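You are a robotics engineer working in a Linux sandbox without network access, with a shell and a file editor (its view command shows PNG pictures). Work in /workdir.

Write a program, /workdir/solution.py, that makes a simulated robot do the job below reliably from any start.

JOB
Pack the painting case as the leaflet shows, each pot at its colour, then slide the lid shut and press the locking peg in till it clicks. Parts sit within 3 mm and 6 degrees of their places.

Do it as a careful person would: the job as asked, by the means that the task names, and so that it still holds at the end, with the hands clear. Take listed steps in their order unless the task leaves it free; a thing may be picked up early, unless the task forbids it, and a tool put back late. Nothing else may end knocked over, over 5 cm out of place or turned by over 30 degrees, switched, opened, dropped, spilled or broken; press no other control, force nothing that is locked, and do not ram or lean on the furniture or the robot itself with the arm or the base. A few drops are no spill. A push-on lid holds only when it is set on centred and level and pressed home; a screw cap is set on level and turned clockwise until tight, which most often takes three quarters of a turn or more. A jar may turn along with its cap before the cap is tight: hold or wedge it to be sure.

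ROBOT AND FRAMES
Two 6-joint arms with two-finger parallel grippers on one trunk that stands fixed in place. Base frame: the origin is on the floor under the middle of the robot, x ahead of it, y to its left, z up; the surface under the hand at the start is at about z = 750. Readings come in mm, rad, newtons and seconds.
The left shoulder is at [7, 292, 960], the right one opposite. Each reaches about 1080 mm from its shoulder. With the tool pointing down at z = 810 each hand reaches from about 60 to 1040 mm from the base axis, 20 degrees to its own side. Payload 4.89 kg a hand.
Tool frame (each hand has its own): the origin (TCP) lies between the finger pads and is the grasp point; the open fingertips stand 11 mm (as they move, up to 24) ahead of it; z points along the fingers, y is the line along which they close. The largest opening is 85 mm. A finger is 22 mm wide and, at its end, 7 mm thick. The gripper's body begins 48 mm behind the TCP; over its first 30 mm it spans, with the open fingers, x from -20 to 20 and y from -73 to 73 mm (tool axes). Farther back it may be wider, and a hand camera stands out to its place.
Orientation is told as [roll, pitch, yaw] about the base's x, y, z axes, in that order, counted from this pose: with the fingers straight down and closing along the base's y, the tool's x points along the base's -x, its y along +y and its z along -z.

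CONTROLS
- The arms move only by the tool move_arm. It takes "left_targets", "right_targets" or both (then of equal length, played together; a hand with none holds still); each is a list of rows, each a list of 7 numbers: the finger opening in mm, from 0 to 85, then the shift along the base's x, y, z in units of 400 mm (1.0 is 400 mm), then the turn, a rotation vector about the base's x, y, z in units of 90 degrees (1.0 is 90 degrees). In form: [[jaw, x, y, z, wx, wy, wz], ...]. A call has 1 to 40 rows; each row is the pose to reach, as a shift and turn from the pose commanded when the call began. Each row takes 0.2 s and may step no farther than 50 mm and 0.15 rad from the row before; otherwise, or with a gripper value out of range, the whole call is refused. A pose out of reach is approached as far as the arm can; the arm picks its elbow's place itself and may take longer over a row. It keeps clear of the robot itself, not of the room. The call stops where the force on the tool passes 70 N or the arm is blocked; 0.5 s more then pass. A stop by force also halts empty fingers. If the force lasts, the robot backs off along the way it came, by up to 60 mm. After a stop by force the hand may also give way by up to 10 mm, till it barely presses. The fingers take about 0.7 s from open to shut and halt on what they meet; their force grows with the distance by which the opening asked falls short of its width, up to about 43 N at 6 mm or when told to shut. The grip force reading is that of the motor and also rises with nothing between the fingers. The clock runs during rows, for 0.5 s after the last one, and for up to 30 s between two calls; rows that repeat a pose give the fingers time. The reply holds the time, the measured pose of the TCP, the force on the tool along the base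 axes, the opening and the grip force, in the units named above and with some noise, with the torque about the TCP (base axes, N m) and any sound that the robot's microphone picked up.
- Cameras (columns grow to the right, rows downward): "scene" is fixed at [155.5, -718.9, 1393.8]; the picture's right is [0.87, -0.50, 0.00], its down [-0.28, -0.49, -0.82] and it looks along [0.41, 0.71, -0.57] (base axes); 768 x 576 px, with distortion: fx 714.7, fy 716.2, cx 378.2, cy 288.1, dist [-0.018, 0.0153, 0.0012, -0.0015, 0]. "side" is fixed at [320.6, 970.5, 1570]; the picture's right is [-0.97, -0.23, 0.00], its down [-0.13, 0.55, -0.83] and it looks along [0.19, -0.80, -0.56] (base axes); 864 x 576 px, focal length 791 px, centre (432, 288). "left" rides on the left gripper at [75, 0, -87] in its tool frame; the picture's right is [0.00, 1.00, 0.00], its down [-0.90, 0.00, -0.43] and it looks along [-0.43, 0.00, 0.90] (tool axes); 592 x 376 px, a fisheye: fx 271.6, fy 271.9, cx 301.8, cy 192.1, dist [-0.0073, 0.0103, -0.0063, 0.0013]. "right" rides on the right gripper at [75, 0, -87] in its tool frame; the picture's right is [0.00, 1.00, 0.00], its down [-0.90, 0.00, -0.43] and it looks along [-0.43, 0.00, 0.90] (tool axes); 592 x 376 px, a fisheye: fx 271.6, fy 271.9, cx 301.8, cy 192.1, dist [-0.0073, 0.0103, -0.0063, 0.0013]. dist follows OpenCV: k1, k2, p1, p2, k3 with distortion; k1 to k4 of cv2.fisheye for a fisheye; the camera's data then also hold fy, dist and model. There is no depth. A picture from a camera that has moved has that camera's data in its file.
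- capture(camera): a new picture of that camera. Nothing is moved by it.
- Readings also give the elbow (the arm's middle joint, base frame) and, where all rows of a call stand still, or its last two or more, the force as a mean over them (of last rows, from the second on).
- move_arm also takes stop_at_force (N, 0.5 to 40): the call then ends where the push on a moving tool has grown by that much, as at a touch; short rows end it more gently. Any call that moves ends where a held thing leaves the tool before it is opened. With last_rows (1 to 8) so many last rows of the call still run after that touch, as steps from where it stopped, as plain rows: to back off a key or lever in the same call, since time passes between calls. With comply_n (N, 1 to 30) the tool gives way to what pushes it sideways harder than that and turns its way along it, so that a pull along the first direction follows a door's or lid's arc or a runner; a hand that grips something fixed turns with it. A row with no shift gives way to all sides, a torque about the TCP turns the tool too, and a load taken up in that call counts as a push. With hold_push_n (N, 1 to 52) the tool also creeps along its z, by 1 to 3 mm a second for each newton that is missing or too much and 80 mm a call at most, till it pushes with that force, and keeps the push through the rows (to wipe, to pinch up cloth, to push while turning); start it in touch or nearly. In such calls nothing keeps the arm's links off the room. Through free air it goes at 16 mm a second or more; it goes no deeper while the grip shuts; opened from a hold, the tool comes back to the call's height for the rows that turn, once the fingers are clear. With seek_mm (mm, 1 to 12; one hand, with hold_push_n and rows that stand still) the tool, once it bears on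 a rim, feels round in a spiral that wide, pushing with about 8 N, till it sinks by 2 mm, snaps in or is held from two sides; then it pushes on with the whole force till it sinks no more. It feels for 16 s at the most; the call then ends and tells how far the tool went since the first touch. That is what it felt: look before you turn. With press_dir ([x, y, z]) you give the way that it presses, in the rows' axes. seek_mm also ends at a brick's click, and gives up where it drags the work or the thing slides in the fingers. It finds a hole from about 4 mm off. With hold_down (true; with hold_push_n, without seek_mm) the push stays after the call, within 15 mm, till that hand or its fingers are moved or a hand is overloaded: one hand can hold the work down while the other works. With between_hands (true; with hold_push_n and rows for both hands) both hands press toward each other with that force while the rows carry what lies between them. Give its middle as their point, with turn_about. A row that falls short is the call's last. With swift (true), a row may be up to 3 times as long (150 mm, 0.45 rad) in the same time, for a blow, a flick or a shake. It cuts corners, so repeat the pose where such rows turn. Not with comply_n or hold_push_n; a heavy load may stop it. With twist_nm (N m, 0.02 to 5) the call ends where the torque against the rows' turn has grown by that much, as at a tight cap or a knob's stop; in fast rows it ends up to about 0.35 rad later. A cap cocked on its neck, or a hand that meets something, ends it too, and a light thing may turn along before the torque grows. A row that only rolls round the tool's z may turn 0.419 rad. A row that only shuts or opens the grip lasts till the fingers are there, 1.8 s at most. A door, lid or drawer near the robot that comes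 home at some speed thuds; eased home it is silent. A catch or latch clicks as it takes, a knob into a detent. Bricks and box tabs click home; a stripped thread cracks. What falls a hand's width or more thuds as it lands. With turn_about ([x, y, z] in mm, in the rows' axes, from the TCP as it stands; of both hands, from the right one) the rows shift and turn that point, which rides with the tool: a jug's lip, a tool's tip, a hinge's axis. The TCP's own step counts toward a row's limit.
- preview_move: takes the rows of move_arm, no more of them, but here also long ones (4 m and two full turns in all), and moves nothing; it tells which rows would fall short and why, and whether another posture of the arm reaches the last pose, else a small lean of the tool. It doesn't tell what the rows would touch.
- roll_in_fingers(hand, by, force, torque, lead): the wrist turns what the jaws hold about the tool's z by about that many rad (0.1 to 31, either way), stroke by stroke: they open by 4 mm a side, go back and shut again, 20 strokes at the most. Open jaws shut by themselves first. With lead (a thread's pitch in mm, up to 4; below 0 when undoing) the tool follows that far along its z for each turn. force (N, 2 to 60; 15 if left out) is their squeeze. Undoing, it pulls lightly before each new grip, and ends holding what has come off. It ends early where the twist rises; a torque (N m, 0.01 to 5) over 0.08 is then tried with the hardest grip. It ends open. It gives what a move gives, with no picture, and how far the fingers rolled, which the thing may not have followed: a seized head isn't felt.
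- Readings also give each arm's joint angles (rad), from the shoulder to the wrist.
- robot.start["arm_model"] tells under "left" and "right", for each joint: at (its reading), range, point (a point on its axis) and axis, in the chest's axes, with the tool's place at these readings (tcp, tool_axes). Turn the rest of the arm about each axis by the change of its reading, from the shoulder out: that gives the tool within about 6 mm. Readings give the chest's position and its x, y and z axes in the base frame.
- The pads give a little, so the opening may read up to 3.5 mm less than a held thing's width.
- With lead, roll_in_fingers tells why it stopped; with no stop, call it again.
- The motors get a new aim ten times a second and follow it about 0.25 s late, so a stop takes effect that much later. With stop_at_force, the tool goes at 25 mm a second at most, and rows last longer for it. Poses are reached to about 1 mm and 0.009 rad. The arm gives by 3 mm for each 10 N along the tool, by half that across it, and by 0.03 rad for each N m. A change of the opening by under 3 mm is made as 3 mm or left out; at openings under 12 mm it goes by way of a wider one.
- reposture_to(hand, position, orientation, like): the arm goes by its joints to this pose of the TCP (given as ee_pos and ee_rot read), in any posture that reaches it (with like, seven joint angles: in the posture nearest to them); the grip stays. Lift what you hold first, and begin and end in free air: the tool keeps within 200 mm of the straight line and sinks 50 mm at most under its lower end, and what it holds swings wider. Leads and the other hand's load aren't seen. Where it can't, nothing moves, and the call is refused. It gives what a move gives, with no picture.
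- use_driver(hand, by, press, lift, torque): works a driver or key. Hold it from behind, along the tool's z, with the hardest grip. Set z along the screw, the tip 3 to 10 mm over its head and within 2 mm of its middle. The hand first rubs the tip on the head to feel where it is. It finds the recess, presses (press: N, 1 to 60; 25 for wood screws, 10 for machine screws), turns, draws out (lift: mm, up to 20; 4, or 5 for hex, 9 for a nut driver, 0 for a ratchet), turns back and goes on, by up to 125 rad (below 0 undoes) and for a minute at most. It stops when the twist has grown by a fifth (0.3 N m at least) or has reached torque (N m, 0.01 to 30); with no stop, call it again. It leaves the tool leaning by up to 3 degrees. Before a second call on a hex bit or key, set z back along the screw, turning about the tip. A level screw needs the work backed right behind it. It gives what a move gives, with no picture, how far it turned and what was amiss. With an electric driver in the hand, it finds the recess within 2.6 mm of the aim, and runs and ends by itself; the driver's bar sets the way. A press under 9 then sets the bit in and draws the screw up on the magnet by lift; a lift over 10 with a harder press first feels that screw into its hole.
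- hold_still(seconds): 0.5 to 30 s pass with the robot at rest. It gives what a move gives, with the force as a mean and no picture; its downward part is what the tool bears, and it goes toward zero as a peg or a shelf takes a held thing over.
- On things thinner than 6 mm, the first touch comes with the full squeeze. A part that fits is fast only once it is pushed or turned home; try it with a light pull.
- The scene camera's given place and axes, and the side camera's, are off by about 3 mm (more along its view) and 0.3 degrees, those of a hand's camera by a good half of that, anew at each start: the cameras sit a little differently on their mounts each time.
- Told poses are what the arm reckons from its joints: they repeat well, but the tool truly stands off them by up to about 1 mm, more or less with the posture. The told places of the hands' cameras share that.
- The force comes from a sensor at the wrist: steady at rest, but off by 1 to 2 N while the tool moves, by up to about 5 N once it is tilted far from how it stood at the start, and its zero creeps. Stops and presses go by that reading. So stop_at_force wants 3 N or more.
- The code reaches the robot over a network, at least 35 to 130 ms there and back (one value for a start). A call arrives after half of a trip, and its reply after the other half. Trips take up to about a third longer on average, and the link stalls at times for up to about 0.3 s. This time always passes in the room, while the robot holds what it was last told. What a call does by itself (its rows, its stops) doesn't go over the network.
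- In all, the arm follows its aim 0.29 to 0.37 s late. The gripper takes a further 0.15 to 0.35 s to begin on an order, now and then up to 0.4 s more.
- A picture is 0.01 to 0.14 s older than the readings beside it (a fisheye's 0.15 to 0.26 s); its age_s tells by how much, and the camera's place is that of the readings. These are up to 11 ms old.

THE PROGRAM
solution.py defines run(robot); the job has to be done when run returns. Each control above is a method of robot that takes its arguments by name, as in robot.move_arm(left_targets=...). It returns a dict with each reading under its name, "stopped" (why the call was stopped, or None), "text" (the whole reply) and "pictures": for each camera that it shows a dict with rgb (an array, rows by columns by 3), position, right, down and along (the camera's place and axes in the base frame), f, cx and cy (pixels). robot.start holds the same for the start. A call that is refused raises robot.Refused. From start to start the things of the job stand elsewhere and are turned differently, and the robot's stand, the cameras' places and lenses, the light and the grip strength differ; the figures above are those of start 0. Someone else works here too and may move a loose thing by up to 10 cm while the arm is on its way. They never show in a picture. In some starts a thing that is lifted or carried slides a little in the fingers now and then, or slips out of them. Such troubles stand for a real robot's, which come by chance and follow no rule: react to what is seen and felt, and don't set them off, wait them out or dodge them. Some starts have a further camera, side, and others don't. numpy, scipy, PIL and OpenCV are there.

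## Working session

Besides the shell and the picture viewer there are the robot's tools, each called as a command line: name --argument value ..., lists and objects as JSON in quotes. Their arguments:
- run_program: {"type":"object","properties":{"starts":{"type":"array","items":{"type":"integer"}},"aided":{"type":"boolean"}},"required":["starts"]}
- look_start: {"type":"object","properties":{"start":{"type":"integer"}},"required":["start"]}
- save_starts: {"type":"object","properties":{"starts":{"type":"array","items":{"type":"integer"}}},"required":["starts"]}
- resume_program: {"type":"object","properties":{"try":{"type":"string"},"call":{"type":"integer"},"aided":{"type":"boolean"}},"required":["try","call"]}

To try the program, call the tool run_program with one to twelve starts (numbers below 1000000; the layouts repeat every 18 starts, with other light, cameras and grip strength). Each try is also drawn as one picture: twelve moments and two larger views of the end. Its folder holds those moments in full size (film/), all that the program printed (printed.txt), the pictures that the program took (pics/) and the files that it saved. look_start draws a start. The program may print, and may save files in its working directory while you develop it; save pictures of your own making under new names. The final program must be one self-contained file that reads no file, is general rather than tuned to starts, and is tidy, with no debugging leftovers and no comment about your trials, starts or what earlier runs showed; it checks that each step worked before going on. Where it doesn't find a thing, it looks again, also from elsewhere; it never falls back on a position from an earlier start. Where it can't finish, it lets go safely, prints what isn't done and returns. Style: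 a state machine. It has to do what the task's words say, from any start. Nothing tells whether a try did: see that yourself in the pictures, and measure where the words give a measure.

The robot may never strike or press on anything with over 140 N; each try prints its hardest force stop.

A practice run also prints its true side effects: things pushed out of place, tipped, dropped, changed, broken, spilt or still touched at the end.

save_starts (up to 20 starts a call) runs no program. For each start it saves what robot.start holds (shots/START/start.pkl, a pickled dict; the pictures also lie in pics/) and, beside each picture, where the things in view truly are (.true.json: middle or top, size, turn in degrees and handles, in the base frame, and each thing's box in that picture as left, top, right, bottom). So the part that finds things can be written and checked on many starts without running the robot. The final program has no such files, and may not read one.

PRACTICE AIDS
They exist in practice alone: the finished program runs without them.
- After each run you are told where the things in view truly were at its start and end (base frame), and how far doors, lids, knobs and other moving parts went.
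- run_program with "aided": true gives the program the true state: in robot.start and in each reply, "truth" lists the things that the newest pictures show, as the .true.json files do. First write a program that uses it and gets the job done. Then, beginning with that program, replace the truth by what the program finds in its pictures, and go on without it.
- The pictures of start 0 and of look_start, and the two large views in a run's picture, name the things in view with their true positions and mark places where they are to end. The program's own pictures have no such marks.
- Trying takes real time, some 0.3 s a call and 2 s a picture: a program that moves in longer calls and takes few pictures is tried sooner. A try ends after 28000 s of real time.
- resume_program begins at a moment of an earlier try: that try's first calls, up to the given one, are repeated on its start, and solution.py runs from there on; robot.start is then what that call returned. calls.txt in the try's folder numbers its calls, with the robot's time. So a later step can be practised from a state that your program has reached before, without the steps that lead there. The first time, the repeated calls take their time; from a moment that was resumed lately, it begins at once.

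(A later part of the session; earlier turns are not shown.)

```bash
cd /workdir && ls && wc -l src/*.py main.py solution.py && cat mk.sh && awk 'length>100' main.py | head
```

```text
a.png
aided1.py
aided2.py
b.png
b51.png
b55.png
collect.py
crop.py
debug_tail.py
dev.py
drop.py
drops.py
e.py
ed.py
fit0.py
fits.pkl
geo.py
inhand.pkl
leaf0.png
leaf1.png
leaf2.png
leaf3.png
lg.sh
lib0.py
lid.sh
m0.png
m1.png
m1.py
main.py
mk.sh
mkpeg.py
mkresume.py
mkset.py
mksets.sh
mont.py
mounts.pkl
o1.txt
o2.txt
once.py
pics
replay.py
resume.pkl
resume.py
runs
sets
shots
show.py
solution.py
src
src_011
src_024
st.py
start0
surveys
t1.py
t10.py
t11.py
t12.py
t13.py
t14.py
t15.py
t16.py
t17.py
t18.py
t19.py
t2.py
t20.py
t21.py
t22.py
t23.py
t3.py
t4.py
t5.py
t6.py
t7.py
t8.py
t9.py
tab.py
tab2.py
tj.py
v1.py
v2.py
v3.py
v4.py
   160 src/a_geometry.py
   104 src/b_kit.py
   177 src/c_view.py
   144 src/e_case.py
   164 src/f_parts.py
   114 src/g_arm.py
   227 src/h_grips.py
   702 src/i_job.py
  1792 main.py
  1897 solution.py
  5481 total
#!/bin/bash
# usage: mk.sh [clean | extra.py]
cd /workdir; python3 -c "import dev" || exit 1
if [ "$1" = clean ]; then cp main.py solution.py; else cat main.py debug_tail.py $1 > solution.py; fi
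python3 -m pyflakes main.py 2>/dev/null; wc -l main.py
```

```bash
cd /workdir && cat src/a_geometry.py src/b_kit.py src/c_view.py
```

```text
"""Packs the painting case, slides its lid shut and presses the locking peg in.

Lengths are in mm, angles in degrees, forces in N; poses are 4 x 4 matrices in the base frame.
"""
import functools
import itertools
from dataclasses import dataclass

import cv2
import numpy as np
from scipy.spatial import ConvexHull, KDTree
from scipy.spatial.transform import Rotation

# ---------------------------------------------------------------------------------------------
# Geometry
# ---------------------------------------------------------------------------------------------

X, Y, Z = np.eye(3)


def turn(axis, degrees):
    return Rotation.from_rotvec(np.radians(degrees) * np.asarray(axis, float)).as_matrix()


def pose(position=(0, 0, 0), rotation=np.eye(3)):
    result = np.eye(4)
    result[:3, :3], result[:3, 3] = rotation, position
    return result


def inverse(frame):
    return pose(-frame[:3, :3].T @ frame[:3, 3], frame[:3, :3].T)


def carry(frame, points):
    return np.asarray(points, float) @ frame[:3, :3].T + frame[:3, 3]


def shifted(frame, shift):
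    return pose(frame[:3, 3] + shift, frame[:3, :3])


def nudged(frame, step):
    """The frame shifted by step[:3] and turned about its own origin by step[3:]."""
    return pose(frame[:3, 3] + step[:3], turn(step[3:], 1) @ frame[:3, :3])


def difference(frame, origin):
    """The step that nudges origin onto frame."""
    rotation = Rotation.from_matrix(frame[:3, :3] @ origin[:3, :3].T)
    return np.r_[frame[:3, 3] - origin[:3, 3], np.degrees(rotation.as_rotvec())]


def norm(vectors):
    return np.linalg.norm(vectors, axis=-1)


def unit(vectors):
    return vectors / np.maximum(norm(vectors), 1e-9)[..., None]


def angle_between(a, b):
    return np.degrees(np.arctan2(norm(np.cross(a, b)), np.dot(a, b)))


def shortest_turn(start, goal):
    axis = np.cross(start, goal)
    if norm(axis) < 1e-6:
        axis = np.cross(start, X if abs(start[0]) < 0.9 else Y)
    return turn(unit(axis), angle_between(start, goal))


def heading(vector):
    return np.degrees(np.arctan2(vector[1], vector[0]))


def circle(radius, z, count=28, centre=(0, 0)):
    angles = np.linspace(0, 2 * np.pi, count, endpoint=False)
    return np.c_[centre[0] + radius * np.cos(angles), centre[1] + radius * np.sin(angles),
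                 np.full(count, z)]


def box(xs, ys, zs):
    return np.array(list(itertools.product(xs, ys, zs)), float)


def prism(corners, zs):
    return np.array([(x, y, z) for x, y in corners for z in zs], float)


def lathe(*rings):
    """A convex body of revolution from (radius, z) pairs."""
    return np.vstack([circle(radius, z) for radius, z in rings])


def mirrored(*pieces, axis=0):
    flip = np.where(np.arange(3) == axis, -1, 1)
    return [*pieces, *(piece * flip for piece in pieces)]


def along_line(start, end, spacing):
    count = max(1, round(norm(np.subtract(end, start)) / spacing))
    return start + np.outer((np.arange(count) + 0.5) / count, np.subtract(end, start))


class Solid:
    """A union of convex pieces, each given by its corner points."""

    def __init__(self, pieces, spacing=2.0):
        self.pieces = pieces
        self.corners = np.vstack(pieces)
        self.bounds = self.corners.min(0), self.corners.max(0)
        planes, samples = [], []
        for piece in pieces:
            hull = ConvexHull(piece)
            planes.append(np.unique(hull.equations.round(5), axis=0))
            for face, neighbours in enumerate(hull.neighbors):
                for corner, other in enumerate(neighbours):
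                    first, second = hull.equations[[face, other], :3]
                    if other > face and first @ second < 0.9999:
                        start, end = piece[np.delete(hull.simplices[face], corner)]
                        samples += [(point, unit(end - start), first, second)
                                    for point in along_line(start, end, spacing)]
        most = max(map(len, planes))
        self.planes = np.array([np.resize(piece, (most, 4)) for piece in planes], np.float32)
        self.edges, self.tangents, self.first, self.second = np.swapaxes(samples, 0, 1)

    def along_normals(self, vectors):
        """The components of vectors along the normal of each face of each piece."""
        return (vectors @ self.planes[..., :3].reshape(-1, 3).T).reshape(-1, *self.planes.shape[:2])

    def gap(self, frame, points, reach):
        """Rough least distance of points from the surface, up to reach; below zero inside."""
        local = carry(inverse(frame), points).astype(np.float32)
        local = local[(np.abs(local - np.clip(local, *self.bounds)) < reach).all(1)]
        return (self.along_normals(local) + self.planes[..., 3]).max(2).min(initial=reach)

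    def blocks(self, frame, eye, points):
        """Which of the sight lines from eye to points pass through the solid."""
        start = carry(inverse(frame), eye).astype(np.float32)
        lines = carry(inverse(frame), points).astype(np.float32) - start
        height = self.planes[..., :3] @ start + self.planes[..., 3]
        rate = self.along_normals(lines) + 1e-9
        crossing = -height / rate
        entry = np.where(rate < 0, crossing, 0).max(2)
        leave = np.where(rate > 0, crossing, 1).min(2)
        return (np.maximum(entry, 0) < np.minimum(leave, 1)).any(1)

    def outline(self, frame, eye):
        """Points of the outline as seen from eye and the outward directions, in own axes."""
        own_eye = carry(inverse(frame), eye)
        sight = self.edges - own_eye
        rim = (sight * self.first).sum(1) * (sight * self.second).sum(1) < 0
        points, sight = self.edges[rim], sight[rim]
        outward = unit(np.cross(self.tangents[rim], sight))
        outward *= np.sign((outward * (self.first + self.second)[rim]).sum(1))[:, None]
        free = ~self.blocks(np.eye(4), own_eye, points + 0.5 * outward + sight + 0.5 * outward)
        return points[free], outward[free]


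# ---------------------------------------------------------------------------------------------
# The kit. Case axes: x across, y from the low front wall to the pots, z up from the underside.
# ---------------------------------------------------------------------------------------------

CASE_HEIGHT = 48
FRONT_WALL_HEIGHT = 39
TABLE_HEIGHT, BOARD_THICKNESS = 750, 9
PEG_HOLE = np.array([0, -117, FRONT_WALL_HEIGHT])
WELLS = [(-24, 96), (24, 96), (-24, 62), (24, 62)]
RING_HEIGHT, RING_RADIUS = 13.2, 16.35
RIB_SLOTS = (-68, -2)
POT_COLOURS = ('red', 'green', 'blue', 'yellow')

WALLS = Solid([
    box((-66, 66), (-124, -110), (0, FRONT_WALL_HEIGHT)),
    box((-66, 66), (118, 124), (0, CASE_HEIGHT)),
    *mirrored(box((60, 66), (-124, 124), (0, FRONT_WALL_HEIGHT)),
              box((63, 66), (-124, 124), (0, 44)),
              prism([(66, -92), (63, -92), (60, -82), (60, 124), (66, 124)], (44, CASE_HEIGHT)),
              *(box((54, 60), (slot + side * 3.3, slot + side * 7.3), (0, 30))
                for slot in RIB_SLOTS for side in (-1, 1)))], spacing=6)
CASE_FLOOR = 5
FITTINGS = Solid([*WALLS.pieces, box((-60, 60), (42, 118), (0, 13))], spacing=6)
CASE = Solid([*FITTINGS.pieces, box((-66, 66), (-124, 124), (0, CASE_FLOOR))], spacing=6)
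RING = Solid([lathe((RING_RADIUS + 1, RING_HEIGHT - 20.5), (RING_RADIUS + 1, RING_HEIGHT - 20))], 9)


@dataclass
class Kind:
    """A kind of part. Own axes: z up, or along a round part; the origin in its middle."""
    name: str
    body: Solid                 # what has the part's colour
    rests: list                 # (rotation, height of the origin) for each way it may rest
    round: bool = False
    long_axis: np.ndarray = None
    plain: Solid = None         # pieces of another colour that stick out of the body
    marks: Solid = None         # pieces of another colour that are seen against the body

    def __post_init__(self):
        self.whole = Solid([piece for solid in (self.body, self.plain, self.marks) if solid
                            for piece in solid.pieces], spacing=4)
        self.length = np.ptp(self.whole.corners, axis=0).max()


LYING, UPSIDE_DOWN = turn(Y, 90), turn(X, 180)
RIB = Kind('rib', Solid([
    box((-59.5, 59.5), (-3, 3), (-13, -4)),
    box((-23.3, 23.3), (-3, 3), (-13, 3.5)),
    *mirrored(box((46.7, 59.5), (-3, 3), (-13, 13)), box((5.2, 23.3), (-3, 3), (-13, 13)))], 1.5),
    [(np.eye(3), 13), (UPSIDE_DOWN, 13), (turn(X, 90), 3)], long_axis=X)
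POT = Kind('pot', Solid([lathe((12, -15.5), (13, -14.5), (13, 7.5)),
                         lathe((14, 7.5), (14, 14.7), (13.2, 15.5))]),
           [(np.eye(3), 15.5), (UPSIDE_DOWN, 15.5), (LYING, 13.5)], round=True,
           plain=Solid([lathe((13.2, 15.5), (13.2, 15.6))]))
CANDLE = Kind('candle', Solid([
    lathe((11, 66), (11, -30), (10.6, -34), (9.1, -40), (5.6, -48), (1.2, -55)),
    lathe((1.2, -55), (1.2, -64.5))]), [(LYING, 15)], round=True, long_axis=Z)
BRUSH = Kind('brush', Solid([lathe((3.6, 69), (4.5, 68), (4.5, -35))]), [(LYING, 11)], round=True,
             long_axis=Z, plain=Solid([lathe((4.15, -35), (2.6, -53)),
                                       lathe((2.6, -53), (2.9, -57), (0.2, -69))]))
BRUSH_REVERSED = pose((0, 0, 34), UPSIDE_DOWN)     # leaves its handle where it is
LID = Kind('lid', Solid([prism([(62.5, -121), (62.5, 113), (58.5, 121), (-58.5, 121),
                                (-62.5, 113), (-62.5, -121)], (-2, 2))], spacing=4),
           [(turn(Z, -90), 8)], long_axis=Y,
           marks=Solid([box((-7, 7), (-72.5, -12.5), (2, 18)),
                        lathe((3.75, 2), (3.75, 2.1)) + (0, -114, 0)]))
PEG = Kind('peg', Solid([lathe((7, 0), (7.5, 0.5), (7.5, 14.2), (5.7, 16)),
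                         lathe((2, -16), (3, -14), (3, 0))]),
           [(np.eye(3), 16), (UPSIDE_DOWN, 16), (LYING, 7.5)], round=True,
           plain=Solid([lathe((5.7, 16), (5.7, 16.1))]))

# Ranges of hue, saturation and brightness (the board's is 1), once the board is made grey.
TINTS = {'red': ((-14, 14), (0.48, 2), (0.25, 9)),
         'green': ((85, 170), (0.28, 2), (0.2, 9)),
         'blue': ((195, 245), (0.25, 2), (0.2, 9)),
         'yellow': ((36, 66), (0.5, 2), (0.4, 9)),
         'brass': ((6, 66), (0.57, 2), (0.25, 9)),
         'glint': ((45, 190), (-1, 2), (1.4, 9)),
         'purple': ((255, 295), (0.22, 2), (0.2, 9)),
         'pink': ((-62, -2), (0.11, 0.5), (0.5, 9)),
         'brown': ((8, 28.5), (0.24, 2), (0.15, 1.45)),
         'grey': ((-999, 999), (-1, 0.17), (0.45, 1.3)),
         'white': ((-999, 999), (-1, 0.17), (1.38, 9))}


def finger_reach(opening):
    """How far the fingertips stand ahead of the TCP."""
    return np.sqrt(57.5 ** 2 - (opening / 2 - 5.7) ** 2) - 33


@functools.lru_cache(maxsize=64)
def hand_solid(opening):
    """The gripper in tool axes."""
    tip, side = finger_reach(opening), opening / 2
    pad = box((-11, 11), (side, side + 7.5), (tip - 38, tip))
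    back = np.vstack([box((-8, 8), (side, side + 9), [tip - 4]),
                      box((-8, 8), (side, side + 15), (tip - 20, tip - 45))])
    links = np.vstack([box((-16, 16), (side + 1, side + 14), [tip - 38]),
                       box((-18, 18), (side, side + 31), [tip - 47]),
                       box((-19, 19), (min(side, 14), 66), [-76])])
    body = [box((-20, 20), (-40, 40), (-80, -62)), lathe((39, -85), (42, -180))]
    return Solid([*mirrored(pad, back, links, axis=1), *body], spacing=5)


# ---------------------------------------------------------------------------------------------
# Pictures
# ---------------------------------------------------------------------------------------------

STEEP = 46                  # the largest angle from the vertical at which parts are looked for


class Mount:
    """What is learnt about an arm: how far its readings are off, its camera's error and cast."""

    def __init__(self):
        self.offset = np.zeros(3)
        self.error = np.zeros(6)
        self.cast = np.ones(3)


class View:
    """One picture of a hand's fisheye camera."""

    def __init__(self, picture, mount, tool, opening):
        self.mount, self.tool, self.hand = mount, tool, hand_solid(opening)
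        self.rgb = np.asarray(picture['rgb'], np.float32)
        axes = np.array([picture['right'], picture['down'], picture['along']]).T
        self.told = pose(picture['position'] + mount.offset, Rotation.from_matrix(axes).as_matrix())
        self.focus = np.array([picture['f'], picture['fy']])
        self.centre = np.array([picture['cx'], picture['cy']])
        self.distortion = np.r_[picture['dist'][::-1], 1]
        self.size = np.array(self.rgb.shape[1::-1])
        self.tints = {}
        balanced = cv2.GaussianBlur(self.rgb, (0, 0), 0.8) / mount.cast.astype(np.float32)
        hue, saturation, value = cv2.split(cv2.cvtColor(balanced, cv2.COLOR_RGB2HSV))
        grey = ((saturation < 0.1) & (value > 70) & (value < 200))[:int(self.centre[1])]
        level = np.median(value[:len(grey)][grey]) if grey.sum() > 2000 else 125
        self.colour = (hue, saturation, value / min(level, 170))

    @property
    def frame(self):
        return self.told @ nudged(np.eye(4), self.mount.error)

    @property
    def eye(self):
        return self.frame[:3, 3]

    def project(self, points):
        local = carry(inverse(self.frame), points)
        radius = np.maximum(norm(local[..., :2]), 1e-9)
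        angle = np.arctan2(radius, local[..., 2])
        scale = angle * np.polyval(self.distortion, angle ** 2) / radius
        return local[..., :2] * scale[..., None] * self.focus + self.centre

    def rays(self, pixels):
        offset = (np.asarray(pixels, float) - self.centre) / self.focus
        angle = bent = norm(offset)
        for _ in range(5):
            angle = bent / np.polyval(self.distortion, angle ** 2)
        local = np.concatenate([unit(offset) * np.sin(angle)[..., None],
                                np.cos(angle)[..., None]], -1)
        return local @ self.frame[:3, :3].T

    def on_plane(self, pixels, height):
        rays = self.rays(pixels)
        return self.eye + rays * ((height - self.eye[2]) / np.minimum(rays[..., 2:], -0.05))

    def covers(self, pixels, margin=5):
        """Which pixels lie in the picture and within the lens's circle."""
        inside = ((pixels >= margin) & (pixels < self.size - margin)).all(-1)
        return inside & (norm(pixels - self.centre) < self.focus[0] - margin)

    def sees(self, points, screens=(), margin=5):
        """Which points are in the picture and hidden neither by the hand nor by screens."""
        seen = self.covers(self.project(points), margin)
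        for solid, frame in [(self.hand, self.tool), *screens]:
            seen[seen] = ~solid.blocks(frame, self.eye, points[seen])
        return seen

    def faces(self, point, limit=STEEP):
        """Whether a point is seen steeply enough to tell what lies there."""
        return angle_between(self.eye - point, Z) < limit

    def mask(self, solid, frame, margin=2):
        """The pixels that a solid covers."""
        mask = np.zeros(self.rgb.shape[:2], np.uint8)
        for piece in solid.pieces:
            corners = carry(frame, piece)
            between = (corners[:8, None] + corners[None, -8:]).reshape(-1, 3) / 2
            hull = cv2.convexHull(np.rint(self.project(np.vstack([corners, between])))
                                  .astype(np.int32))
            cv2.fillConvexPoly(mask, hull, 1)
        return cv2.dilate(mask, np.ones((2 * margin + 1,) * 2)) > 0

    def tint(self, name):
        """How well each pixel matches a colour, from 0 to 1."""
        if name not in self.tints:
            hue, saturation, brightness = self.colour
            middle = np.mean(TINTS[name][0])
            channels = ((hue - middle + 180) % 360 - 180 + middle, saturation, brightness)
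            share = 1
            for values, (low, high), soft in zip(channels, TINTS[name], (5, 0.1, 0.25)):
                share = share * np.clip(np.minimum(values - low, high - values) / soft + 0.5, 0, 1)
            if name == 'brass':
                rimmed = cv2.blur((share > 0.5).astype(np.float32), (25, 25)) > 0.03
                share = np.maximum(share, rimmed * np.maximum(*map(self.tint, ('glint', 'white'))))
                share = cv2.morphologyEx(share, cv2.MORPH_CLOSE, np.ones((4, 4)))
            self.tints[name] = share.astype(np.float32)
        return self.tints[name]

    def normals(self, points, tangents, outward):
        """Pixel positions of edge points, and the edge's outward normals in the picture."""
        pixels = self.project(points)
        along = unit(self.project(points + 0.1 * tangents) - pixels)
        normals = along[:, ::-1] * (1, -1)
        side = ((self.project(points + 0.1 * outward) - pixels) * normals).sum(1)
        return pixels, normals * np.sign(side)[:, None]


def sample(image, pixels):
    pixels = np.asarray(pixels, np.float32)
    grid = pixels.reshape(len(pixels), -1, 2)
    values = cv2.remap(image, grid, None, cv2.INTER_LINEAR, borderMode=cv2.BORDER_REPLICATE)
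    return values.reshape(pixels.shape[:-1] + image.shape[2:])


def profiles(image, pixels, normals, reach):
    """The image along the normals, at half-pixel steps out to reach on both sides."""
    steps = np.arange(-2 * reach, 2 * reach + 1) / 2
    return sample(image, pixels[:, None] + steps[:, None] * normals[:, None])


def falls(lines, width):
    """How much each profile falls at every step, smoothed over about width pixels."""
    steps = np.arange(-4 * width, 4 * width + 1)
    kernel = -steps * np.exp(-0.5 * (steps / (1.4 * width)) ** 2)
    kernel = (2 * kernel / np.abs(kernel).sum()).astype(np.float32)
    return cv2.filter2D(lines.astype(np.float32), -1, kernel[None],
                        borderType=cv2.BORDER_REPLICATE)


def strongest(response, reach):
    """Offset in pixels and height of each row's peak within reach of its middle."""
    middle, span = response.shape[1] // 2, int(2 * reach)
    steps = np.arange(-span, span + 1)
    index = (response[:, middle + steps] * (1 - 0.4 * (steps / span) ** 2)).argmax(1)
    rows, column = np.arange(len(response)), middle + steps[index]
    for _ in range(2):
        column = np.clip(column + np.sign(response[rows, column + 1] - response[rows, column - 1])
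                         .astype(int) * (np.maximum(response[rows, column + 1],
                                                    response[rows, column - 1])
                                         > response[rows, column]), 1, 2 * middle - 1)
    before, peak, after = (response[rows, column + step] for step in (-1, 0, 1))
    fraction = np.clip(0.5 * (before - after) / np.minimum(before - 2 * peak + after, -1e-6), -1, 1)
    return (column + fraction - middle) / 2, peak


def solve(residuals, start, spread, scale):
    """One robust Gauss-Newton descent of residuals(x) -> (errors, weights), x drawn to zero."""
    x = np.array(start, float)
    errors, weights = residuals(x)
    slopes = np.column_stack([(residuals(x + 0.02 * step)[0] - errors) / 0.02
                              for step in np.eye(len(x))])
    step = np.zeros(len(x))
    for tolerance in (4 * scale, 2 * scale, scale, scale, scale):
        trust = weights / (1 + ((errors + slopes @ step) / tolerance) ** 2) ** 2
        stiffness = slopes.T @ (trust[:, None] * slopes) + np.diag(1 / np.square(spread))
        step = -np.linalg.solve(stiffness, slopes.T @ (trust * errors) + x / np.square(spread))
    return x + step


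def blobs(shares):
    """The pixels of each patch of colour, largest first."""
    mask = cv2.morphologyEx((shares > 0.5).astype(np.uint8), cv2.MORPH_OPEN, np.ones((2, 2)))
    mask = cv2.morphologyEx(mask, cv2.MORPH_CLOSE, np.ones((5, 5)))
    _, labels, stats, _ = cv2.connectedComponentsWithStats(mask)
    for index in 1 + np.argsort(-stats[1:, cv2.CC_STAT_AREA]):
        if stats[index, cv2.CC_STAT_AREA] >= 30:
            yield np.argwhere(labels == index)[:, ::-1]
```

```bash
cd /workdir && cat src/e_case.py src/f_parts.py src/g_arm.py
```

```text
# ---------------------------------------------------------------------------------------------
# Finding the case
# ---------------------------------------------------------------------------------------------


def case_edges():
    """Rims, peg hole and rings: points, tangents, outward directions, kinds of contrast."""
    top, wall = CASE_HEIGHT, FRONT_WALL_HEIGHT
    lines = [((-63, -124, wall), (63, -124, wall), -Y, 'outer'),
             ((-58, -110, wall), (58, -110, wall), Y, 'inner'),
             ((-64, 124, top), (64, 124, top), Y, 'outer'),
             ((-58, 118, top), (58, 118, top), -Y, 'inner'),
             ((-58, 42, 13), (58, 42, 13), -Y, 'inner')]
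    for side in (-1, 1):
        lines += [((66 * side, -90, top), (66 * side, 122, top), side * X, 'outer'),
                  ((66 * side, -123, 44), (66 * side, -98, 44), side * X, 'outer')]
    rows = [(point, unit(np.subtract(end, start)), outward, kind)
            for start, end, outward, kind in lines for point in along_line(start, end, 3)]
    for spoke in circle(1, 0, 32):
        tangent = np.cross(Z, spoke)
        rows.append((PEG_HOLE + 3.35 * spoke, tangent, -spoke, 'hole'))
        rows += [((*well, RING_HEIGHT) + RING_RADIUS * spoke, tangent, -spoke, 'ring')
                 for well in WELLS]
    return [np.array(column) for column in zip(*rows)]


CASE_EDGES = case_edges()


def case_contrast(view, case, screens, reach):
    """The case's visible edge points, and how the picture darkens across each of them."""
    points, tangents, outward, kinds = CASE_EDGES
    placed, rotation = carry(case, points), case[:3, :3]
    tangents, outward = tangents @ rotation.T, outward @ rotation.T
    seen = (kinds != 'inner') | ((outward * unit(view.eye - placed)).sum(1) > 0.1)
    for side in (-1.5, 1.5):
        seen[seen] = view.sees((placed + side * outward + Z)[seen], [(CASE, case), *screens])
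    if not seen.any():
        return points[:0], np.zeros((0, 2)), np.zeros((0, 2)), np.zeros((0, 4 * reach + 1))
    pixels, normals = view.normals(placed[seen], tangents[seen], outward[seen])
    colours = profiles(view.rgb / view.mount.cast.astype(np.float32), pixels, normals, reach) + 8
    lines = np.where((kinds[seen] == 'ring')[:, None], colours.min(2), colours[..., 1])
    return points[seen], pixels, normals, falls(lines, 1) / cv2.dilate(lines, np.ones((1, 11)))


def search_case(view, case, screens, span):
    """The best of a grid of shifts and turns of the case, as a step for nudged."""
    points, pixels, normals, response = case_contrast(view, case, screens, 4 * span)
    if not len(points):
        return np.zeros(6)
    free = np.eye(6)[[0, 1, 2, 5]]
    slopes = np.array([((view.project(carry(nudged(case, step), points)) - pixels)
                        * normals).sum(1) for step in free])
    shifts = np.linspace(-span, span, 4 * span + 1)
    grid = np.array(list(itertools.product(shifts, shifts, [0], shifts[::4] * 0.3)))
    columns = np.clip(np.rint(2 * grid @ slopes).astype(int) + 8 * span, 0, 16 * span)
    scores = np.clip(response, -0.15, 0.25)[np.arange(len(points)), columns].sum(1)
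    return grid[scores.argmax()] @ free


def case_matches(view, case, screens, reach):
    points, pixels, normals, response = case_contrast(view, case, screens, reach + 4)
    offsets, heights = strongest(response, reach)
    return points, pixels + offsets[:, None] * normals, normals, np.clip(heights / 0.2, 0, 1)


def match_errors(view, frame, matches):
    points, found, normals, weights = matches
    return ((view.project(carry(frame, points)) - found) * normals).sum(1), weights


def support(errors, weights):
    """The share of the expected edge that is there."""
    return np.mean((np.abs(errors) < 1.3) & (weights > 0.3)) if len(errors) > 20 else 0.0


def fit_case(view, guess, screens=(), span=6):
    """The case's pose near a guess, at the guess's height, and its support."""
    spread = (20, 20, 0.3, 0.01, 0.01, 5)
    step = search_case(view, guess, screens, span)
    for reach in (3, 2, 2):
        matches = case_matches(view, nudged(guess, step), screens, reach)
        step = solve(lambda x: match_errors(view, nudged(guess, x), matches), step, spread, 0.7)
    case = nudged(guess, step)
    return case, support(*match_errors(view, case, matches))


def calibrate(views, guess, screens=()):
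    """Fits the case and the camera's mounting error to views from several sides."""
    mount = views[0].mount
    spread = (20, 20, 6, 0.01, 0.01, 5, 6, 6, 6, 0.7, 0.7, 0.7)

    def errors(x, matches):
        mount.error = x[6:]
        return np.hstack([match_errors(view, nudged(guess, x[:6]), own)
                          for view, own in zip(views, matches)])

    x = np.r_[np.zeros(6), mount.error]
    cases = [fit_case(view, guess, screens, 8)[0] for view in views]
    for reach in (3, 3, 2, 2):
        matches = [case_matches(view, case, screens, reach) for view, case in zip(views, cases)]
        for _ in range(2):
            x = solve(lambda x: errors(x, matches), x, spread, reach - 1.3)
        mount.error, cases = x[6:], [nudged(guess, x[:6])] * len(views)
    return cases[0], support(*errors(x, matches))


def spot_case(view):
    """Looks for the four coloured wells. Gives the case's pose, or None."""
    base = TABLE_HEIGHT + BOARD_THICKNESS
    spots = []
    for colour in POT_COLOURS:
        for pixels in itertools.islice(blobs(view.tint(colour)), 5):
            points = view.on_plane(pixels, base + RING_HEIGHT - 4)[:, :2]
            if 15 < np.ptp(points, axis=0).max() < 45:
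                spots.append(points.mean(0))
    best, wells = (None, 0.6), np.c_[WELLS, np.zeros(4)]
    for first, second in itertools.permutations(spots, 2):
        if abs(norm(second - first) - norm(wells[1] - wells[0])) < 6:
            rotation = turn(Z, heading(second - first))
            case = pose((*first, base) - rotation @ wells[0], rotation)
            gaps = norm(carry(case, wells)[:, None, :2] - np.array(spots)).min(1)
            if (gaps < 8).all():
                best = max(best, fit_case(view, case, span=8), key=lambda result: result[1])
    return best[0]


def board_cast(view, case):
    """The colour of the grey board around the case."""
    grid = box(np.arange(-150, 111, 5), np.arange(-250, 251, 5), [0])
    points = carry(case, grid)
    colours = sample(view.rgb, view.project(points[view.sees(points, [(CASE, case)])]))
    grey = colours[(np.ptp(colours, axis=1) < 0.2 * colours.max(1)) & (colours.max(1) > 70)
                   & (colours.max(1) < 210)]
    return np.median(grey / grey.mean(1, keepdims=True), axis=0) if len(grey) > 50 else np.ones(3)


def well_colours(view, case):
    """The colour of each well, in the order of WELLS."""
    floors = [view.project(carry(case, circle(5, RING_HEIGHT - 6, 12, well))) for well in WELLS]
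    return max(itertools.permutations(POT_COLOURS), key=lambda colours: sum(
        sample(view.tint(colour), floor).mean() for colour, floor in zip(colours, floors)))


# ---------------------------------------------------------------------------------------------
# Finding the parts
# ---------------------------------------------------------------------------------------------

GOOD_FIT = 0.5
EDGE_BLUR = 0.3             # by how many pixels blur may swell or shrink a part


def part_outline(kind, frame, eye):
    """Outline points and outward directions in own axes, and on which side the colour lies."""
    own_eye, rows = carry(inverse(frame), eye), []
    for solid, side in ((kind.body, 1), (kind.plain, 0), (kind.marks, -1)):
        if solid:
            points, outward = solid.outline(frame, eye)
            probes = points + 0.5 * outward + 0.7 * unit(own_eye - points)
            shown = ~kind.whole.blocks(np.eye(4), own_eye, probes)
            rows.append((points[shown], outward[shown], np.full(shown.sum(), side)))
    return [np.concatenate(column) for column in zip(*rows)]


def outline_matches(view, kind, tint, frame, screens, reach, fine):
    """Where the picture shows the outline: by the part's colour, or finely by any contrast."""
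    points, outward, sides = part_outline(kind, frame, view.eye)
    placed, outward = carry(frame, points), outward @ frame[:3, :3].T
    sight = unit(placed - view.eye)
    seen = view.sees(placed + 1.2 * outward - 2 * sight, screens)
    seen[seen] = view.sees((placed - outward - 2 * sight)[seen], screens)
    if not seen.any():
        return points[:0], np.zeros((0, 2)), np.zeros((0, 2)), np.zeros(0)
    points, placed, outward, sides = points[seen], placed[seen], outward[seen], sides[seen]
    pixels, normals = view.normals(placed, np.cross(outward, sight[seen]), outward)
    if fine:
        colours = profiles(view.rgb, pixels, normals, reach + 3)
        middle = colours.shape[1] // 2
        contrast = (colours[:, middle - 6:middle - 1] - colours[:, middle + 2:middle + 7]).mean(1)
        offsets, heights = strongest(falls((colours * unit(contrast)[:, None]).sum(2), 1), reach)
        weights = np.clip(heights / 25 - 0.15, 0, 1)
    else:
        shares = profiles(view.tint(tint), pixels, normals, reach + 5) * sides[:, None]
        offsets, heights = strongest(falls(shares, 2), reach)
        weights = np.clip(heights / 0.5, 0, 1)
    return points, pixels + offsets[:, None] * normals, normals, weights


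def colour_fill(view, kind, tint, frame, screens):
    """How much of the part's colour the picture shows just inside the outline."""
    points, outward, sides = part_outline(kind, frame, view.eye)
    probes = carry(frame, (points - 2 * outward)[sides > 0])
    probes = probes[view.sees(probes + 3 * unit(view.eye - probes), screens)]
    return sample(view.tint(tint), view.project(probes)).mean() if len(probes) > 5 else 0.0


def fit_part(views, kind, tint, guess, spread, screens=(), reaches=(8, 4), axes=np.eye(3)):
    """The part's pose near a guess and how well it fits, from 0 to 1.

    spread tells how far the pose may stray along and about the given axes.
    """
    def placed(x):
        return nudged(guess, np.r_[axes @ x[:3], axes @ x[3:6]])

    def errors(x):
        misses, weights = np.hstack([match_errors(view, placed(x), own)
                                     for view, own in zip(views, matches)])
        return misses + x[6], weights

    x = np.zeros(7)
    for reach, fine in [(reach, False) for reach in reaches] + [(2, True)] * 2:
        matches = [outline_matches(view, kind, tint, placed(x), screens, reach, fine)
                   for view in views]
        x = solve(errors, x, np.r_[1.5 * np.array(spread), EDGE_BLUR], 0.7 if fine else reach / 3)
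    misses, weights = errors(x)
    if len(misses) < 12:
        return placed(x), 0.0
    edge = np.mean(np.minimum(2 * weights, 1) / (1 + (misses / 0.9) ** 2))
    fill = min(colour_fill(view, kind, tint, placed(x), screens)
               for view, own in zip(views, matches) if len(own[0]) >= 6)
    return placed(x), edge * min(1.0, fill / 0.45)


def reversal(views, frame):
    """How much more the pictures show of the brush's tip at its other end, from -1 to 1."""
    def shown(view, option):
        matches = outline_matches(view, BRUSH, 'purple', option, (), 2, True)
        misses, weights = match_errors(view, option, matches)
        return weights[(np.abs(misses) < 1.2) & (matches[0][:, 2] < -37)].sum() / 42

    return np.mean([shown(view, frame @ BRUSH_REVERSED) - shown(view, frame) for view in views])


def likeness(view, kind, tint, frame):
    """How well a part's colour fills its shape in the picture and ends around it, from 0 to 1."""
    shown = ~view.mask(view.hand, view.tool)

    def colour(area):
        return view.tint(tint)[area & shown].sum() / max(1, (area & shown).sum())

    inside = ~cv2.dilate((~view.mask(kind.body, frame, 0)).astype(np.uint8), None).astype(bool)
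    if kind.marks:
        inside &= ~view.mask(kind.marks, frame)
    around = [view.mask(kind.whole, frame, 4)]
    if kind.long_axis is not None:
        around += [view.mask(kind.body, frame @ pose(shift * kind.long_axis), 0)
                   for shift in (-20, 20)]
    outside = ~view.mask(kind.whole, frame, 2)
    return min(1, colour(inside) / 0.75) * (1 - max(colour(area & outside) for area in around))


def best_shift(view, kind, shares, frame, shifts):
    """The shift that puts most colour just inside the outline and least outside, and its merit."""
    points, outward, sides = part_outline(kind, frame, view.eye)
    outward = 2.5 * outward * sides[:, None]
    picked = np.flatnonzero(sides)[::1 + len(sides) // 60]
    inner, outer = (sample(shares, view.project(
        carry(frame, (points + side * outward)[picked]) + shifts[:, None])).mean(1)
        for side in (-1, 1))
    return (inner - outer).max(), shifted(frame, shifts[np.argmax(inner - outer)])


def guesses(view, kind, shares, pixels, floor, may_lean):
    """Resting poses that could explain a patch of colour, each with its merit."""
    for rotation, height in kind.rests:
        spots = view.on_plane(pixels[::1 + len(pixels) // 1500], floor + height)
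        along = np.r_[np.linalg.eigh(np.cov(spots[:, :2].T))[1][:, 1], 0]
        variants = [(0, 0)]
        if kind.long_axis is not None:
            yaws, span = heading(along) + np.array([0, 180]), 48
            if may_lean:
                variants = list(itertools.product((0, -4, 4), (0, -21, 21)))
        else:
            yaws, span = np.arange(0, 360, 30 if abs(rotation[2, 2]) < 0.5 else 360), 12
        shifts = np.array([a * along + b * np.cross(Z, along) for a, b in
                           itertools.product(np.arange(-span, span + 1, 2), np.arange(-12, 13, 2))])
        for yaw in yaws:
            options = []
            for skew, lean in variants:
                frame = pose(spots.mean(0) + abs(lean) / 2 * Z,
                             turn(Z, yaw + skew) @ turn(Y, lean) @ rotation)
                merit, frame = best_shift(view, kind, shares, frame, shifts)
                options.append((merit - abs(lean) / 700, frame))
            yield max(options, key=lambda option: option[0])


def best_fit(views, kind, tint, starts, screens, strict=False):
    """The best of the fits from several starts. Two views also tell height and tilt."""
    spread = (20, 20, 6, 2, 2, 15) if len(views) == 1 else (20, 20, 20, 10, 10, 15)

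    def fit(start):
        frame, quality = fit_part(views, kind, tint, start, spread, screens)
        if strict and quality > GOOD_FIT:
            quality *= likeness(views[0], kind, tint, frame)
        return frame, quality

    def merit(result):
        frame, quality = result
        rise = 0 if kind.long_axis is Z else frame[2, 2]
        doubt = 1 if len(views) == 1 else 0.25
        return quality > GOOD_FIT, quality + doubt * (0.06 * (rise > 0.9) - 0.14 * (rise < -0.9))

    frame, quality = max(map(fit, starts), key=merit, default=(None, 0.0))
    if kind is BRUSH and quality and reversal(views, frame) > 0:
        frame = frame @ BRUSH_REVERSED
    return frame, quality


# ---------------------------------------------------------------------------------------------
# The arms
# ---------------------------------------------------------------------------------------------

DOWN = np.diag([-1.0, 1.0, -1.0])
WIDE_OPEN = 85
AIM_STEP = np.array([0.65] * 3 + [0.35] * 3)    # the arm stands this far off its aim at most
SHOULDER = np.array([7, 292, 960])


class Setback(Exception):
    """A step didn't work, and the part has to be looked for again."""


def upright_tool(position, yaw):
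    return pose(position, turn(Z, yaw) @ DOWN)


def lean_and_yaw(tool):
    """A tool's orientation as a rotation vector that leans it after a turn about the vertical."""
    lean = shortest_turn(-Z, tool[:3, 2])
    return np.r_[np.degrees(Rotation.from_matrix(lean).as_rotvec()), heading(-lean.T @ tool[:3, 0])]


def path(start, goal, pace, twist):
    """Even steps from one tool pose to another, which never wind the wrist past its stop."""
    first, last = lean_and_yaw(start), lean_and_yaw(goal)
    shift = goal[:3, 3] - start[:3, 3]
    swing = norm((last - first)[:3]) + abs(last[3] - first[3])
    count = max(1, int(np.ceil(max(norm(shift) / pace, swing / twist))))
    for share in np.arange(1, count + 1) / count:
        angles = first + share * (last - first)
        yield pose(start[:3, 3] + share * shift, turn(angles[:3], 1) @ turn(Z, angles[3]) @ DOWN)


class Arm:
    """One arm with its gripper and camera. All arms share the newest readings."""

    def __init__(self, robot, side, readings):
        self.robot, self.side, self.readings = robot, side, readings
        self.sign = 1 if side == 'left' else -1
        self.mount = Mount()
        self.opening = WIDE_OPEN
        self.gripped_width = None
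        self.aim = self.tool

    def read(self, name):
        return np.array(self.readings[f'{self.side}_{name}'], float)

    @property
    def tool(self):
        rotation = Rotation.from_euler('xyz', self.read('ee_rot')).as_matrix()
        return pose(self.read('ee_pos') + self.mount.offset, rotation @ DOWN)

    @property
    def width(self):
        return float(np.clip(self.read('width'), 0, WIDE_OPEN))

    def can_turn_to(self, tool):
        """Whether the wrist keeps clear of its stop in a tool pose."""
        yaw = lean_and_yaw(tool)[3]
        bearing = heading(tool[:3, 3] - SHOULDER * (1, self.sign, 1))
        return abs(yaw) < 160 and abs(yaw - bearing) < 150

    def move(self, *goals, opening=None, pace=45, twist=8, rest=0, **options):
        """Goes through the goals at pace mm and twist degrees a row. Tells if it was stopped."""
        if opening is not None:
            self.opening = opening
        stops = [self.aim, *(goals or [self.aim])]
        steps = [step for leg in itertools.pairwise(stops) for step in path(*leg, pace, twist)]
        steps += steps[-1:] * rest
        while steps:
            offsets = [difference(step, self.aim) for step in steps[:40]]
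            offsets = list(itertools.takewhile(lambda offset: norm(offset[3:]) < 160, offsets))
            rows = [[float(self.opening), *(offset[:3] / 400).tolist(), *(offset[3:] / 90).tolist()]
                    for offset in offsets]
            self.readings.update(self.robot.move_arm(**{f'{self.side}_targets': rows}, **options))
            if goals:
                self.follow(steps[len(rows) - 1])
            self.check_grip()
            if self.readings['stopped']:
                return True
            steps = steps[len(rows):]
        return False

    def follow(self, goal):
        """Keeps track of the arm's aim, which is reset where it stops or falls short."""
        miss = difference(self.tool, goal)
        if not self.readings['stopped'] and norm(self.read('force')) > 4:
            self.aim = goal
        elif self.readings['stopped'] or norm(miss[:3]) > 5:
            self.aim = self.tool
        else:
            self.aim = nudged(goal, miss - np.clip(miss, -AIM_STEP, AIM_STEP))

    def check_grip(self):
        if self.gripped_width is not None and self.width < self.gripped_width - 3.5:
            self.gripped_width = None
            raise Setback('it slipped out of the fingers')

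    def reach(self, *goals, **options):
        """A move through free air that has to arrive."""
        stopped = self.move(*goals, **options)
        miss = difference(goals[-1], self.tool)
        if stopped or norm(miss[:3]) > 8 or norm(miss[3:]) > 4:
            raise Setback('the hand could not get there')

    def view(self, picture):
        return View(picture, self.mount, self.tool, self.width)

    def look(self):
        return self.view(self.robot.capture(camera=self.side)['pictures'][self.side])
```

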